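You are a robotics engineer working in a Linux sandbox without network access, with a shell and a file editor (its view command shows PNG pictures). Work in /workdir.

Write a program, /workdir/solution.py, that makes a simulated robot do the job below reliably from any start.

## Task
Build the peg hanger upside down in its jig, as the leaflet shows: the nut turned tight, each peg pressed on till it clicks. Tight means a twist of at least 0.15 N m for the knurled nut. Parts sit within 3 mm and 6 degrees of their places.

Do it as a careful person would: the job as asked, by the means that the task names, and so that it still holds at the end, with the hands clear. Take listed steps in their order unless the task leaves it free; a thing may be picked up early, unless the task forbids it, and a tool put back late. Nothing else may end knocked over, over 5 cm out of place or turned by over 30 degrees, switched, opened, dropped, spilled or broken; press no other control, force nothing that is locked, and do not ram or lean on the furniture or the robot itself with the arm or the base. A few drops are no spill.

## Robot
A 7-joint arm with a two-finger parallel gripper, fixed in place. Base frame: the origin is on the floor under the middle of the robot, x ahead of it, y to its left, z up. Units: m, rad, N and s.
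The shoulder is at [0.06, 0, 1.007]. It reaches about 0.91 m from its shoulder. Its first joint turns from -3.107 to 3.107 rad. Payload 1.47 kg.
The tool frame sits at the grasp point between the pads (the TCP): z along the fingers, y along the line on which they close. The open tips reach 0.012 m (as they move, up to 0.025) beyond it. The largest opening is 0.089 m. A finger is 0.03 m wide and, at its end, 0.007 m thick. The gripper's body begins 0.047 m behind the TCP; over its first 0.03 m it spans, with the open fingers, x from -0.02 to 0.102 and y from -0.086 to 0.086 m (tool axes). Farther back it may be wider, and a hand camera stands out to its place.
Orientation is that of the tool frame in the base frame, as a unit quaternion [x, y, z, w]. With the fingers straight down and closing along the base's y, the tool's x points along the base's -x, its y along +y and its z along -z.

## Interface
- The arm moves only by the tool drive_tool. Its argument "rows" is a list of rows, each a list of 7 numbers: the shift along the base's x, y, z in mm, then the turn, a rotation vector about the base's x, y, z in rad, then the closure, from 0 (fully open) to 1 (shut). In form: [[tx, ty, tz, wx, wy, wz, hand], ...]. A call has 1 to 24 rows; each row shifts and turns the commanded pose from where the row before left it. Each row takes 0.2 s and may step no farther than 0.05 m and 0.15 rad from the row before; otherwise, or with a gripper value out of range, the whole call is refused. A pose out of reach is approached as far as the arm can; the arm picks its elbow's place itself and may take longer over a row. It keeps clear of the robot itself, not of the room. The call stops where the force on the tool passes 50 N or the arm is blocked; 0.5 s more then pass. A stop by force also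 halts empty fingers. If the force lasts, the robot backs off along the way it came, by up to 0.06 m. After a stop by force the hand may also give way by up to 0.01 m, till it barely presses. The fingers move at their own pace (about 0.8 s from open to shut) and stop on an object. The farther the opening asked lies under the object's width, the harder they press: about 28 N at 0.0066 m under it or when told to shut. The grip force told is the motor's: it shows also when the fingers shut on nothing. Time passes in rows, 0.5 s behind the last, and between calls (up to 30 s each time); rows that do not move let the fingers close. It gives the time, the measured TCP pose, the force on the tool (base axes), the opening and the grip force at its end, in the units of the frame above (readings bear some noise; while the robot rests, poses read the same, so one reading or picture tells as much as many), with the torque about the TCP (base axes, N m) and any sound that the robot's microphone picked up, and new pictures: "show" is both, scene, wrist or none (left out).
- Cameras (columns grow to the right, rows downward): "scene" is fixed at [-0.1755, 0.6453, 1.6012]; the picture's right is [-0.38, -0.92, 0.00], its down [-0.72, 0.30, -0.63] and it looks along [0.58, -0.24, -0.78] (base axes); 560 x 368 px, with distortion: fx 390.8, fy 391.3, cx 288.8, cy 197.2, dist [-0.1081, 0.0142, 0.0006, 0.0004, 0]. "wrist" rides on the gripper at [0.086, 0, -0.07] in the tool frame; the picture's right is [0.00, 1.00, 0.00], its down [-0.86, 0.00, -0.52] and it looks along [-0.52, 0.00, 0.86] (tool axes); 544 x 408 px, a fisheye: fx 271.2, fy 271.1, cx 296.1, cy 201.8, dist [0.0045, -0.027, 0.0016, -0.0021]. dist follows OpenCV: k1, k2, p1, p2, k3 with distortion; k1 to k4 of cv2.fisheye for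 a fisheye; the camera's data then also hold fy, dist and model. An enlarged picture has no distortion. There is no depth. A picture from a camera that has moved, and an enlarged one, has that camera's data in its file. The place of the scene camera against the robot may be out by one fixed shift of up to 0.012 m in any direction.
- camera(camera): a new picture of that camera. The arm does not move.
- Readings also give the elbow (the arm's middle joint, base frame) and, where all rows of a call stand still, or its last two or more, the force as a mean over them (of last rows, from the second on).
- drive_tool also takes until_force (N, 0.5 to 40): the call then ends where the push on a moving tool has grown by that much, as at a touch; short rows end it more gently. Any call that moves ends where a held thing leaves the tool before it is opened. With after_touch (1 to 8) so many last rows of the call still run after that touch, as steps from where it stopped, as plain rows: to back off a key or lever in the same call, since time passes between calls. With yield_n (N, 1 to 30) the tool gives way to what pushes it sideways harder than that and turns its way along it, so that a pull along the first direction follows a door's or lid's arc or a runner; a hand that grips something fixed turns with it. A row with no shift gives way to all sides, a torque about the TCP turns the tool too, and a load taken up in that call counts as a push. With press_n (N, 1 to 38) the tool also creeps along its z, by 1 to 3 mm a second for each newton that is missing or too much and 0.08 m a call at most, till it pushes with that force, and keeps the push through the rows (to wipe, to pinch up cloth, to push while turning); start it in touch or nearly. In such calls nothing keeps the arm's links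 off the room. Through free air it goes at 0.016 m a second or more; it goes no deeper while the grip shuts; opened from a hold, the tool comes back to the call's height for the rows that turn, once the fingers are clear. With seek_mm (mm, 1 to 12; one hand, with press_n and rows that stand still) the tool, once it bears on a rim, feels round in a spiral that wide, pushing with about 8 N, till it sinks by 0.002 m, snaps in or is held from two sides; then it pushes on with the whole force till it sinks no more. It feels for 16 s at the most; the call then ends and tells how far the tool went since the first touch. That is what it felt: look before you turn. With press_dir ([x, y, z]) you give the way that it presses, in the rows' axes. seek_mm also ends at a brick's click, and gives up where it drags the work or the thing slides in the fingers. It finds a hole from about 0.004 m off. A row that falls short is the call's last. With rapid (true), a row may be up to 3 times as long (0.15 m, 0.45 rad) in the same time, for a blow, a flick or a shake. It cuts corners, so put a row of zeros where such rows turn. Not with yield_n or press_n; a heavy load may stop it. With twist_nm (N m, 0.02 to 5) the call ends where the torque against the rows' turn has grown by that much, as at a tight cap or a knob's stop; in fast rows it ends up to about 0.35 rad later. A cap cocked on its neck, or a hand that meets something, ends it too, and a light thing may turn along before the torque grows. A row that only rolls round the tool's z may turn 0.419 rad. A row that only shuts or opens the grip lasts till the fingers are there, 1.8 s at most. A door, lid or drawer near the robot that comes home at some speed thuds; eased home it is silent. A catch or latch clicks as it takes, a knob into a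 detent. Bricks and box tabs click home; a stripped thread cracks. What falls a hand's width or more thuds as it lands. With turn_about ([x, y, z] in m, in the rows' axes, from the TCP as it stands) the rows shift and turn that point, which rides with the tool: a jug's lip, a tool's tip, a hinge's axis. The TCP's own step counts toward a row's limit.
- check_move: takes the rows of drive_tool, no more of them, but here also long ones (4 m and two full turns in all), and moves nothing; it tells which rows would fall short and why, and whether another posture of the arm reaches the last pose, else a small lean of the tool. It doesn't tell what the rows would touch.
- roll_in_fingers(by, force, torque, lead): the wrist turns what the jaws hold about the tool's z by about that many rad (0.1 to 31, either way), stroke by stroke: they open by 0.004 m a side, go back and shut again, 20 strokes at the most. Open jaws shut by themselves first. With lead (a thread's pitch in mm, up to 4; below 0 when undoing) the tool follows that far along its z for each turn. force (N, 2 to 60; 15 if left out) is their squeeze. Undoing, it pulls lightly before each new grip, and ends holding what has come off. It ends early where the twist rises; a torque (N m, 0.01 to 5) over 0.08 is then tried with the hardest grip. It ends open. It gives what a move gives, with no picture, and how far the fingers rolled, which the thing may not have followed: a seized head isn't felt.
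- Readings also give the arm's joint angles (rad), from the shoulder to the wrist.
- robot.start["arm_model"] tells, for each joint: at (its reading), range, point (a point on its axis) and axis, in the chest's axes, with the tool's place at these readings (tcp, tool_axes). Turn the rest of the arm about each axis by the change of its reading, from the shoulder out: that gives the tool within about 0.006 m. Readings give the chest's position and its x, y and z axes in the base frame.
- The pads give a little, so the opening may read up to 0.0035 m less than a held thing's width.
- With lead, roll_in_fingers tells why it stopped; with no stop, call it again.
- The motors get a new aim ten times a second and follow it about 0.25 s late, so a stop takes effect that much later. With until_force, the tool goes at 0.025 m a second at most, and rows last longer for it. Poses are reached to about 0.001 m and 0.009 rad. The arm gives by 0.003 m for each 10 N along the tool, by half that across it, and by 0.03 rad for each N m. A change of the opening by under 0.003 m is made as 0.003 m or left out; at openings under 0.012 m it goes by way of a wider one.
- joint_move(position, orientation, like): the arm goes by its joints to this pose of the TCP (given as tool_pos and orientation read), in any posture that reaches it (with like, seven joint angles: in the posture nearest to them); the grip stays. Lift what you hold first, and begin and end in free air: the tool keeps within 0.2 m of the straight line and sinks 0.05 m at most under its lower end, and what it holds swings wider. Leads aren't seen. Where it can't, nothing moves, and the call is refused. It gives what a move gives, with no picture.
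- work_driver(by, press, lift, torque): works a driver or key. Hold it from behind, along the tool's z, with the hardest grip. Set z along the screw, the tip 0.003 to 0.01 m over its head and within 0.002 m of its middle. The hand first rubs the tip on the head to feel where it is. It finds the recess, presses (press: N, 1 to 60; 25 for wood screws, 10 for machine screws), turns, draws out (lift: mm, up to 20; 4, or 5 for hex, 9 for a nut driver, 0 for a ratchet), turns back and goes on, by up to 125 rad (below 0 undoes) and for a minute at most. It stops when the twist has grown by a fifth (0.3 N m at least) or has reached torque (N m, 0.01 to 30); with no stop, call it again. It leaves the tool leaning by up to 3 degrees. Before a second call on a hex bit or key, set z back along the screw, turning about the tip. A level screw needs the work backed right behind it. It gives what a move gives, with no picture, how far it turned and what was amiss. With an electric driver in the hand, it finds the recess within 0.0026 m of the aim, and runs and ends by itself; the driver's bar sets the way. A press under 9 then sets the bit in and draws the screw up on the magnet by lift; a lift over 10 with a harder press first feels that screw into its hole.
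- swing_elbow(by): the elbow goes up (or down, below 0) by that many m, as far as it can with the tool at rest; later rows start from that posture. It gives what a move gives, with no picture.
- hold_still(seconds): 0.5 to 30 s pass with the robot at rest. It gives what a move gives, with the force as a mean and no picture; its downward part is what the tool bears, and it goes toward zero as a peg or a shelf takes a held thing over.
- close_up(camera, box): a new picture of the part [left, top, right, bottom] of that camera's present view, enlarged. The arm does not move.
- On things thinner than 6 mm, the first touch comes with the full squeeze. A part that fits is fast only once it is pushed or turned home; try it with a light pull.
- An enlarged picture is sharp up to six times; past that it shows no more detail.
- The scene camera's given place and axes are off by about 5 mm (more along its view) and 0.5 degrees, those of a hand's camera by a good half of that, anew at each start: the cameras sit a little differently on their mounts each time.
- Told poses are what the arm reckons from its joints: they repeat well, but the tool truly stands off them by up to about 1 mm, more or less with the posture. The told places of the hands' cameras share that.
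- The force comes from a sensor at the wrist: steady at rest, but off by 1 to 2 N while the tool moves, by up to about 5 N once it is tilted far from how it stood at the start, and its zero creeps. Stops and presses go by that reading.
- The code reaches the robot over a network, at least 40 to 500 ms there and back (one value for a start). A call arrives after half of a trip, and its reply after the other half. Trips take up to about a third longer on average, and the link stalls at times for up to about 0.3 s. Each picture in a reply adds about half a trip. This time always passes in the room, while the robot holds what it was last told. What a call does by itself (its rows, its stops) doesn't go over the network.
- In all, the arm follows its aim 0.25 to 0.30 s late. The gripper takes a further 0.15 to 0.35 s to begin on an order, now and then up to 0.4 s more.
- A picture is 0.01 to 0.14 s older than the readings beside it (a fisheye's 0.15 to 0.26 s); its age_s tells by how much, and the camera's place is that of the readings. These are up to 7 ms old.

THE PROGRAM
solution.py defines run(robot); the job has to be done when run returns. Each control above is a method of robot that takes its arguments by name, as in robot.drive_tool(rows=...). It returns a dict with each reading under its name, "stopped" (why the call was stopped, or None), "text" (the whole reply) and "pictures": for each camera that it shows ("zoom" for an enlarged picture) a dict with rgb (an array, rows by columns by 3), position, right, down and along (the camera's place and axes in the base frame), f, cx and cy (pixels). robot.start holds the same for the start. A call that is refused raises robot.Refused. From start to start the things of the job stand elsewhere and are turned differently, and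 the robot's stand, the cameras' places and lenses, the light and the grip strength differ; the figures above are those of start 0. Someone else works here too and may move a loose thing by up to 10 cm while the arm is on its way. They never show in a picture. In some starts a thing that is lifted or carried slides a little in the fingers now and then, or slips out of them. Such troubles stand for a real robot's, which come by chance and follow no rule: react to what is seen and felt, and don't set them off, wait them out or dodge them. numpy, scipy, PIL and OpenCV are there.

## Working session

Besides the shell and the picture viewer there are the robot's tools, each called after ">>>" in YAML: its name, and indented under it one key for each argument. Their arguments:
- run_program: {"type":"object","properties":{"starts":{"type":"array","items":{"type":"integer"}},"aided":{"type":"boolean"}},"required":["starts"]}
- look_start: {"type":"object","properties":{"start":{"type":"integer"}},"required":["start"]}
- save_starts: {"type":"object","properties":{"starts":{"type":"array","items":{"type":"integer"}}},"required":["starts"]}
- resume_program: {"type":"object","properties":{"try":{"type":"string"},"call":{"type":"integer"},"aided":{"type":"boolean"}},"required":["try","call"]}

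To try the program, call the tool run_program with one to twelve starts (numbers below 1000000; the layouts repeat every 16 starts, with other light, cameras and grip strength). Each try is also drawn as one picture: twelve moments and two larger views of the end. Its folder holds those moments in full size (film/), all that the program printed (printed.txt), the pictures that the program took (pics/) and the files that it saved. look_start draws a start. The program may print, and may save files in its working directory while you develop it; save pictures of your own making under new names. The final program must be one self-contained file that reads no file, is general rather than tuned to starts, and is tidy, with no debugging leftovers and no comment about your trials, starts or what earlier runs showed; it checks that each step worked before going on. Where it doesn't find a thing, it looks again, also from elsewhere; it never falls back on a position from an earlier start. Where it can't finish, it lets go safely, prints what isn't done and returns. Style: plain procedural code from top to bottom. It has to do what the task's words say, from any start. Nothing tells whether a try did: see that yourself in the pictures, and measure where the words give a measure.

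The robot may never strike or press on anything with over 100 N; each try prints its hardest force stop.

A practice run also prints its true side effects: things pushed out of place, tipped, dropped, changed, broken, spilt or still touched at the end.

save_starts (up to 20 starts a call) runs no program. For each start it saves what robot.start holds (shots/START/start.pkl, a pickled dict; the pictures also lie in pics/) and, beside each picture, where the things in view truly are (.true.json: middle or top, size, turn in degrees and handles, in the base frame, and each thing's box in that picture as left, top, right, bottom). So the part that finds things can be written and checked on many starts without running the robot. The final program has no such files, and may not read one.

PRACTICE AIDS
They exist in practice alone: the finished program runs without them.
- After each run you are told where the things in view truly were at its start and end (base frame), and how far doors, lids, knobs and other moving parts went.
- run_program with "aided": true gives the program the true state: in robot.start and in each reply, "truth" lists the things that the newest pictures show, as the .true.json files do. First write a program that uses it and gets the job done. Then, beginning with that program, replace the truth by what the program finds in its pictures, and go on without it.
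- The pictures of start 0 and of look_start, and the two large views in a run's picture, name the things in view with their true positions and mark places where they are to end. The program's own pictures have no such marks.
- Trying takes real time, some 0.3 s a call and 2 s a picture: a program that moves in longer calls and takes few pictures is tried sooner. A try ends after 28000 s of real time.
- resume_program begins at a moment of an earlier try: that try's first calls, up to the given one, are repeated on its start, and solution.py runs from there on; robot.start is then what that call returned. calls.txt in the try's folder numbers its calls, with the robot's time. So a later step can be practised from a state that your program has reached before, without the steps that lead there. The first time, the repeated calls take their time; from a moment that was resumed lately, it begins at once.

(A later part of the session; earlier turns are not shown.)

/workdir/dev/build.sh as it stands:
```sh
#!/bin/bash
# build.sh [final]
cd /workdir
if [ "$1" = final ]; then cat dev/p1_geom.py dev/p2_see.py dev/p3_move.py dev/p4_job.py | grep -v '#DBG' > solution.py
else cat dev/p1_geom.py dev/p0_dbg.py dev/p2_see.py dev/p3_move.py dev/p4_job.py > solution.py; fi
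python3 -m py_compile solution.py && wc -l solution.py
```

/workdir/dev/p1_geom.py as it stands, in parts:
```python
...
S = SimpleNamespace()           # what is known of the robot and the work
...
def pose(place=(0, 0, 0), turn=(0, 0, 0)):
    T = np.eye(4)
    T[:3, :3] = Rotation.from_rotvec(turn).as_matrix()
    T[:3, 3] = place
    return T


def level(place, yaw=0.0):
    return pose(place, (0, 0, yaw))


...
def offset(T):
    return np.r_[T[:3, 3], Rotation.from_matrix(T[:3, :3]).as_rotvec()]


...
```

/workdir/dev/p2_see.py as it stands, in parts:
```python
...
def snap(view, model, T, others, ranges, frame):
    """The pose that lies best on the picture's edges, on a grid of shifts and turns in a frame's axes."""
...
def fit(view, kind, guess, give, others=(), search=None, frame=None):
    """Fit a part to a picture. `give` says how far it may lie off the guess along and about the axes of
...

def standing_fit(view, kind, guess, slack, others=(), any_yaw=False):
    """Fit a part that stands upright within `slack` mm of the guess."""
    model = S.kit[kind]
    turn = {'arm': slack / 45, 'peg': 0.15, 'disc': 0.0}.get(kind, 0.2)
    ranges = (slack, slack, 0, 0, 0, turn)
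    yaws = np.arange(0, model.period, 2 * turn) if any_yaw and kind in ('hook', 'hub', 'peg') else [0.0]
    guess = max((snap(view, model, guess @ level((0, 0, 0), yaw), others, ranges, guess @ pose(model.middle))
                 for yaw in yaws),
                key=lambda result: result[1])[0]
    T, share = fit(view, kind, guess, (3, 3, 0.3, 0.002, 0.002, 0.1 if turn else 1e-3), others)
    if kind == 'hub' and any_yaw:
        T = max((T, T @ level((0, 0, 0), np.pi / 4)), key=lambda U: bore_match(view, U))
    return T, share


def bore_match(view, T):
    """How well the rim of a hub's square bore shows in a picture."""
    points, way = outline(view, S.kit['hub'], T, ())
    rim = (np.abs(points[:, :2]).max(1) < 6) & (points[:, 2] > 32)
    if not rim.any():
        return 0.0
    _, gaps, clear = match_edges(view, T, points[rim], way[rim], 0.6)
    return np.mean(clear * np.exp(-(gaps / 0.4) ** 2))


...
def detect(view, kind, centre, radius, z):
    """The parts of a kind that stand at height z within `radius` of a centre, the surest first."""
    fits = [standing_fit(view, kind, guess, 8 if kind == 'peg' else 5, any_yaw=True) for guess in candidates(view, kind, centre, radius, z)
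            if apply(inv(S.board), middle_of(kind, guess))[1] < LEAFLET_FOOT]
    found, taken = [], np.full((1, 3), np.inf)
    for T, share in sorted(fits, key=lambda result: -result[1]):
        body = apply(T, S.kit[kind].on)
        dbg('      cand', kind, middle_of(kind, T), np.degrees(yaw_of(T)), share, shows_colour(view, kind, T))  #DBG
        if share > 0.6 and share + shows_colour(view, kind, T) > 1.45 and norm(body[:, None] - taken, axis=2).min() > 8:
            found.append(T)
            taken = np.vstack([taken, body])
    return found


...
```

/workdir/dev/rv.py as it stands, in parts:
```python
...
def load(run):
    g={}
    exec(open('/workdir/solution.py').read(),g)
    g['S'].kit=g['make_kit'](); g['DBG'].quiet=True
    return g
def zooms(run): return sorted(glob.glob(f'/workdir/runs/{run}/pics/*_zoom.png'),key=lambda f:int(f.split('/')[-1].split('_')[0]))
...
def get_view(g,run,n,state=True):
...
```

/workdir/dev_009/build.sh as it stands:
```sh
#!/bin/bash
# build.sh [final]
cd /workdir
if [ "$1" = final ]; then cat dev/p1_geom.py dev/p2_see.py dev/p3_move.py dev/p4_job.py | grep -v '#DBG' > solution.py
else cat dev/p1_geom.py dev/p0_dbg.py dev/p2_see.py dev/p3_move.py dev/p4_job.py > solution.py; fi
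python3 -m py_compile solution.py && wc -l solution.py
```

```bash
cd /workdir && python3 - <<'EOF'
import re
s=open('dev/p2_see.py').read()
old=s[s.index('def standing_fit'):s.index('def bore_match')]
new='''def standing_fit(view, kind, guess, slack, others=()):
    """Fit a part that stands upright within `slack` mm of the guess."""
    model = S.kit[kind]
    turn = {'arm': slack / 45, 'peg': 0.15, 'disc': 0.0}.get(kind, 0.2)
    yaws = np.arange(0, model.period, 2 * turn) if kind in ('hub', 'peg') else [0.0]
    starts = [snap(view, model, guess @ level((0, 0, 0), yaw), others, (slack, slack, 0, 0, 0, turn),
                   guess @ pose(model.middle)) for yaw in yaws]
    T, share = surest(fit(view, kind, start, (3, 3, 0.3, 0.002, 0.002, 0.1 if turn else 1e-3), others)
                      for start, _ in sorted(starts, key=lambda result: -result[1])[:3])
    return squared_up(view, kind, T), share


def surest(results):
    return max(results, key=lambda result: result[1])


def squared_up(view, kind, T):
    """A hub looks alike every eighth of a turn but for its bore: take the turn that suits the bore."""
    if kind != 'hub':
        return T
    return max((T, T @ level((0, 0, 0), np.pi / 4)), key=lambda U: bore_match(view, U))


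'''
s=s.replace(old,new)
s=s.replace("standing_fit(view, kind, guess, 8 if kind == 'peg' else 5, any_yaw=True) for guess","standing_fit(view, kind, guess, 6) for guess")
open('dev/p2_see.py','w').write(s)
EOF
dev/build.sh
cat > dev/t_s.py <<'EOF'
import sys; sys.path.insert(0,'dev')
from rv import *
g=load(None); S=g['S']; g['DBG'].quiet=2
globals().update({k:v for k,v in g.items() if k not in globals()})
for run in ('009_start0','009_start5','009_start6'):
    for n in range(9,len(zooms(run))+1):
        m=pickle.load(open(f'/workdir/runs/{run}/dbg/v{n:03d}.pkl','rb'))
        if m['state']['held'] is None: continue
        v=get_view(g,run,n)
        if S.kind=='arm' and n%2: continue
        guess=v.tool@S.held; frame=v.tool@pose((0,0,17))
        firm,sh=fit(v,S.kind,guess,(0.5,0.5,0.5,0.01,0.01,0.02),frame=frame)
        t=time.time()
        slid,sh2=fit(v,S.kind,guess,(5,.5,5,.01,.1,.05),(),(8,0,8,0,.2,0),frame)
        o=lambda T: offset(inv(frame)@T@inv(guess)@frame)*(1,1,1,57.3,57.3,57.3)
        print(run[-1],n,S.kind,round(sh,2),o(firm),round(sh2,2),o(slid),round(time.time()-t,1))
EOF
python3 dev/t_s.py
```

```text
1070 solution.py
0 10 hub 0.94 [ 0.06  0.25 -0.02  0.    0.01 -0.03] 0.94 [ 0.06  0.25 -0.02  0.    0.01 -0.03] 0.2
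0 16 arm 0.97 [ 0.6  -0.54  0.23 -0.05 -0.01  0.16] 0.96 [ 0.63 -0.51  0.52 -0.06  0.48  0.12] 0.1
0 22 arm 0.95 [ 0.86 -0.1   0.21 -0.08  0.02  0.63] 0.96 [ 1.07 -0.12  0.18 -0.08  0.49  0.63] 0.1
0 28 arm 0.93 [ 0.93  0.09  0.24 -0.03 -0.    0.57] 0.92 [ 1.18  0.07  0.24 -0.08  0.59  0.58] 0.1
0 34 arm 0.78 [-0.96  0.1  -0.28  0.09  0.   -1.21] 0.8 [-1.42  0.2   0.51 -0.09 -0.29 -1.33] 0.1
0 37 disc 0.8 [ 0.69 -0.17  0.31 -0.2  -0.15  0.07] 0.81 [ 0.72 -0.14  0.36 -0.11 -0.24  0.24] 0.1
0 40 nut 0.77 [-0.22  0.04  0.54 -0.02  0.14 -0.05] 0.76 [-0.62  0.05  0.97 -0.02 -0.08  0.08] 0.1
0 43 peg 1.0 [ 0.7   0.2   0.32 -0.25 -0.06 -0.24] 1.0 [ 1.69  0.23 -0.75 -0.23 -0.64 -0.51] 0.1
0 46 peg 0.99 [ 0.09  0.13 -0.16 -0.19  0.42  0.04] 0.98 [ 0.67  0.12 -1.3  -0.23  0.61 -0.07] 0.1
0 49 peg 0.99 [ 0.21 -0.43  0.29 -0.19  0.16 -0.44] 0.99 [-0.32 -0.37  1.12 -0.1   0.23 -0.56] 0.1
0 52 peg 0.97 [ 0.24 -0.21  0.14 -0.09  0.34 -0.64] 0.99 [ 0.24 -0.15  0.04 -0.02  0.46 -0.87] 0.1
0 55 peg 0.99 [ 0.56  0.08  0.08 -0.08 -0.04  0.17] 0.99 [ 2.42  0.13 -2.21 -0.09 -0.8  -0.3 ] 0.1
0 58 peg 0.97 [-0.09 -0.25 -0.12 -0.02  0.12 -0.37] 0.98 [ 0.11 -0.22 -0.57 -0.01  0.25 -0.55] 0.1
0 61 peg 0.98 [ 0.38 -0.2   0.23  0.04  0.23  0.27] 0.98 [ 0.65 -0.21 -0.01  0.02  0.04  0.18] 0.1
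5 10 hub 0.92 [ 0.28 -0.46  0.18 -0.15  0.02  0.1 ] 0.92 [ 0.28 -0.46  0.19 -0.14  0.01  0.1 ] 0.2
5 16 arm 0.91 [ 0.48  0.06  0.2  -0.21 -0.05 -0.15] 0.92 [ 0.52  0.09  0.46 -0.2   0.39 -0.19] 0.1
5 22 arm 0.92 [-0.27 -0.13 -0.08 -0.02  0.16 -0.13] 0.93 [-0.35 -0.08  0.26 -0.03  0.46 -0.2 ] 0.1
5 28 arm 0.93 [ 0.22 -0.2   0.06 -0.3   0.11 -0.13] 0.93 [ 0.25 -0.2   0.44 -0.26  0.71 -0.11] 0.1
5 34 arm 0.91 [ 0.28  0.09  0.09 -0.14  0.07  0.55] 0.92 [ 0.33  0.09  0.37 -0.2   0.58  0.56] 0.1
5 37 disc 0.8 [-0.18 -0.38  0.02 -0.31 -0.27  0.02] 0.81 [-0.22 -0.36  0.08 -0.28 -0.33  0.13] 0.1
5 40 nut 0.8 [ 0.06 -0.38  0.42 -0.14  0.02  0.3 ] 0.79 [-0.11 -0.39  0.6  -0.1  -0.1   0.49] 0.1
5 43 peg 1.0 [ 0.47 -0.23  0.2   0.24 -0.03  0.35] 1.0 [ 1.07 -0.31 -0.38  0.18 -0.44  0.7 ] 0.1
5 46 peg 0.73 [-0.23 -0.29 -0.23  0.09 -0.22  0.38] 0.97 [ 0.32 -0.3   4.17 -0.04  0.45  0.32] 0.1
5 49 peg 0.64 [-0.23 -0.85 -0.09  0.16 -0.12  0.  ] 1.0 [-0.25 -0.82  4.14  0.1   0.71 -0.25] 0.1
5 52 peg 1.0 [ 1.04  0.19  0.99 -0.09  0.6   0.59] 1.0 [ 0.15  0.11  3.14 -0.24  0.11  0.65] 0.1
5 55 peg 1.0 [ 0.45 -0.34 -0.06 -0.17  0.36 -0.38] 0.98 [ 1.94 -0.34 -1.94 -0.09 -0.15 -0.27] 0.1
5 58 peg 0.96 [ 0.45 -0.02  0.28  0.29  0.35  0.3 ] 0.98 [ 0.5  -0.04  0.32  0.27  0.27  0.38] 0.1
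5 61 peg 0.96 [0.5  0.06 0.22 0.02 0.3  0.23] 0.96 [ 0.96  0.03 -0.32  0.    0.11  0.37] 0.1
5 64 peg 0.99 [ 0.51  0.01  0.15 -0.08  0.01  0.07] 1.0 [ 1.43  0.03 -0.85 -0.03 -0.49  0.14] 0.1
6 10 hub 0.93 [-0.42  0.11  0.05 -0.01  0.05  0.02] 0.92 [-0.45  0.11  0.1  -0.01  0.06  0.02] 0.2
6 16 arm 0.93 [-0.4   0.49 -0.2  -0.08  0.21  0.37] 0.94 [-0.41  0.49 -0.16 -0.07  0.29  0.36] 0.1
6 22 arm 0.9 [-0.29 -0.38 -0.14 -0.14  0.24 -0.36] 0.89 [-0.39 -0.37  0.34 -0.14  0.73 -0.37] 0.1
6 28 arm 0.87 [ 0.4  -0.22  0.19 -0.17  0.09 -0.14] 0.85 [ 0.36 -0.19  0.87 -0.1   0.95 -0.18] 0.1
6 34 arm 0.88 [ 0.27  0.02  0.25  0.04 -0.11  0.07] 0.9 [0.08 0.05 1.08 0.03 0.48 0.06] 0.1
6 37 disc 0.79 [-0.2  -0.21 -0.05  0.03 -0.21  0.04] 0.8 [-0.22 -0.21 -0.01  0.04 -0.26  0.2 ] 0.1
6 40 nut 0.34 [ 0.19 -0.08  0.08  0.04 -0.13 -0.25] 0.82 [-0.98 -0.09 -1.85 -0.04  0.11  0.33] 0.1
6 43 peg 1.0 [ 0.58 -0.23  0.25  0.3  -0.04 -0.13] 1.0 [ 1.17 -0.2  -0.33  0.32 -0.48 -0.23] 0.1
6 46 peg 0.98 [ 0.03 -0.38 -0.09  0.35  0.36 -0.  ] 0.99 [-0.01 -0.39 -0.48  0.34  0.78 -0.01] 0.1
6 50 peg 1.0 [ 0.58  0.08  0.75 -0.19  0.23  0.2 ] 1.0 [-0.8   0.06  3.28 -0.14  0.15  0.36] 0.1
6 53 peg 0.98 [0.38 0.   0.37 0.23 0.41 0.08] 0.98 [-0.17 -0.01  1.13  0.22  0.62  0.11] 0.1
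6 56 peg 0.96 [-0.03 -0.04 -0.12  0.13 -0.1   0.17] 0.96 [ 0.67 -0.04 -0.37  0.13 -0.9   0.23] 0.1
6 59 peg 0.97 [ 0.29  0.19  0.14 -0.07  0.43  0.25] 0.97 [ 0.19  0.17  0.07 -0.1   0.68  0.34] 0.1
6 62 peg 0.98 [ 0.17  0.23 -0.03 -0.04  0.16  0.26] 0.98 [ 0.49  0.2  -0.58 -0.07  0.15  0.41] 0.1
6 67 peg 1.0 [ 0.68 -0.07  0.59 -0.06  0.3   0.3 ] 1.0 [ 0.25 -0.11  1.49 -0.13  0.17  0.43] 0.1
```

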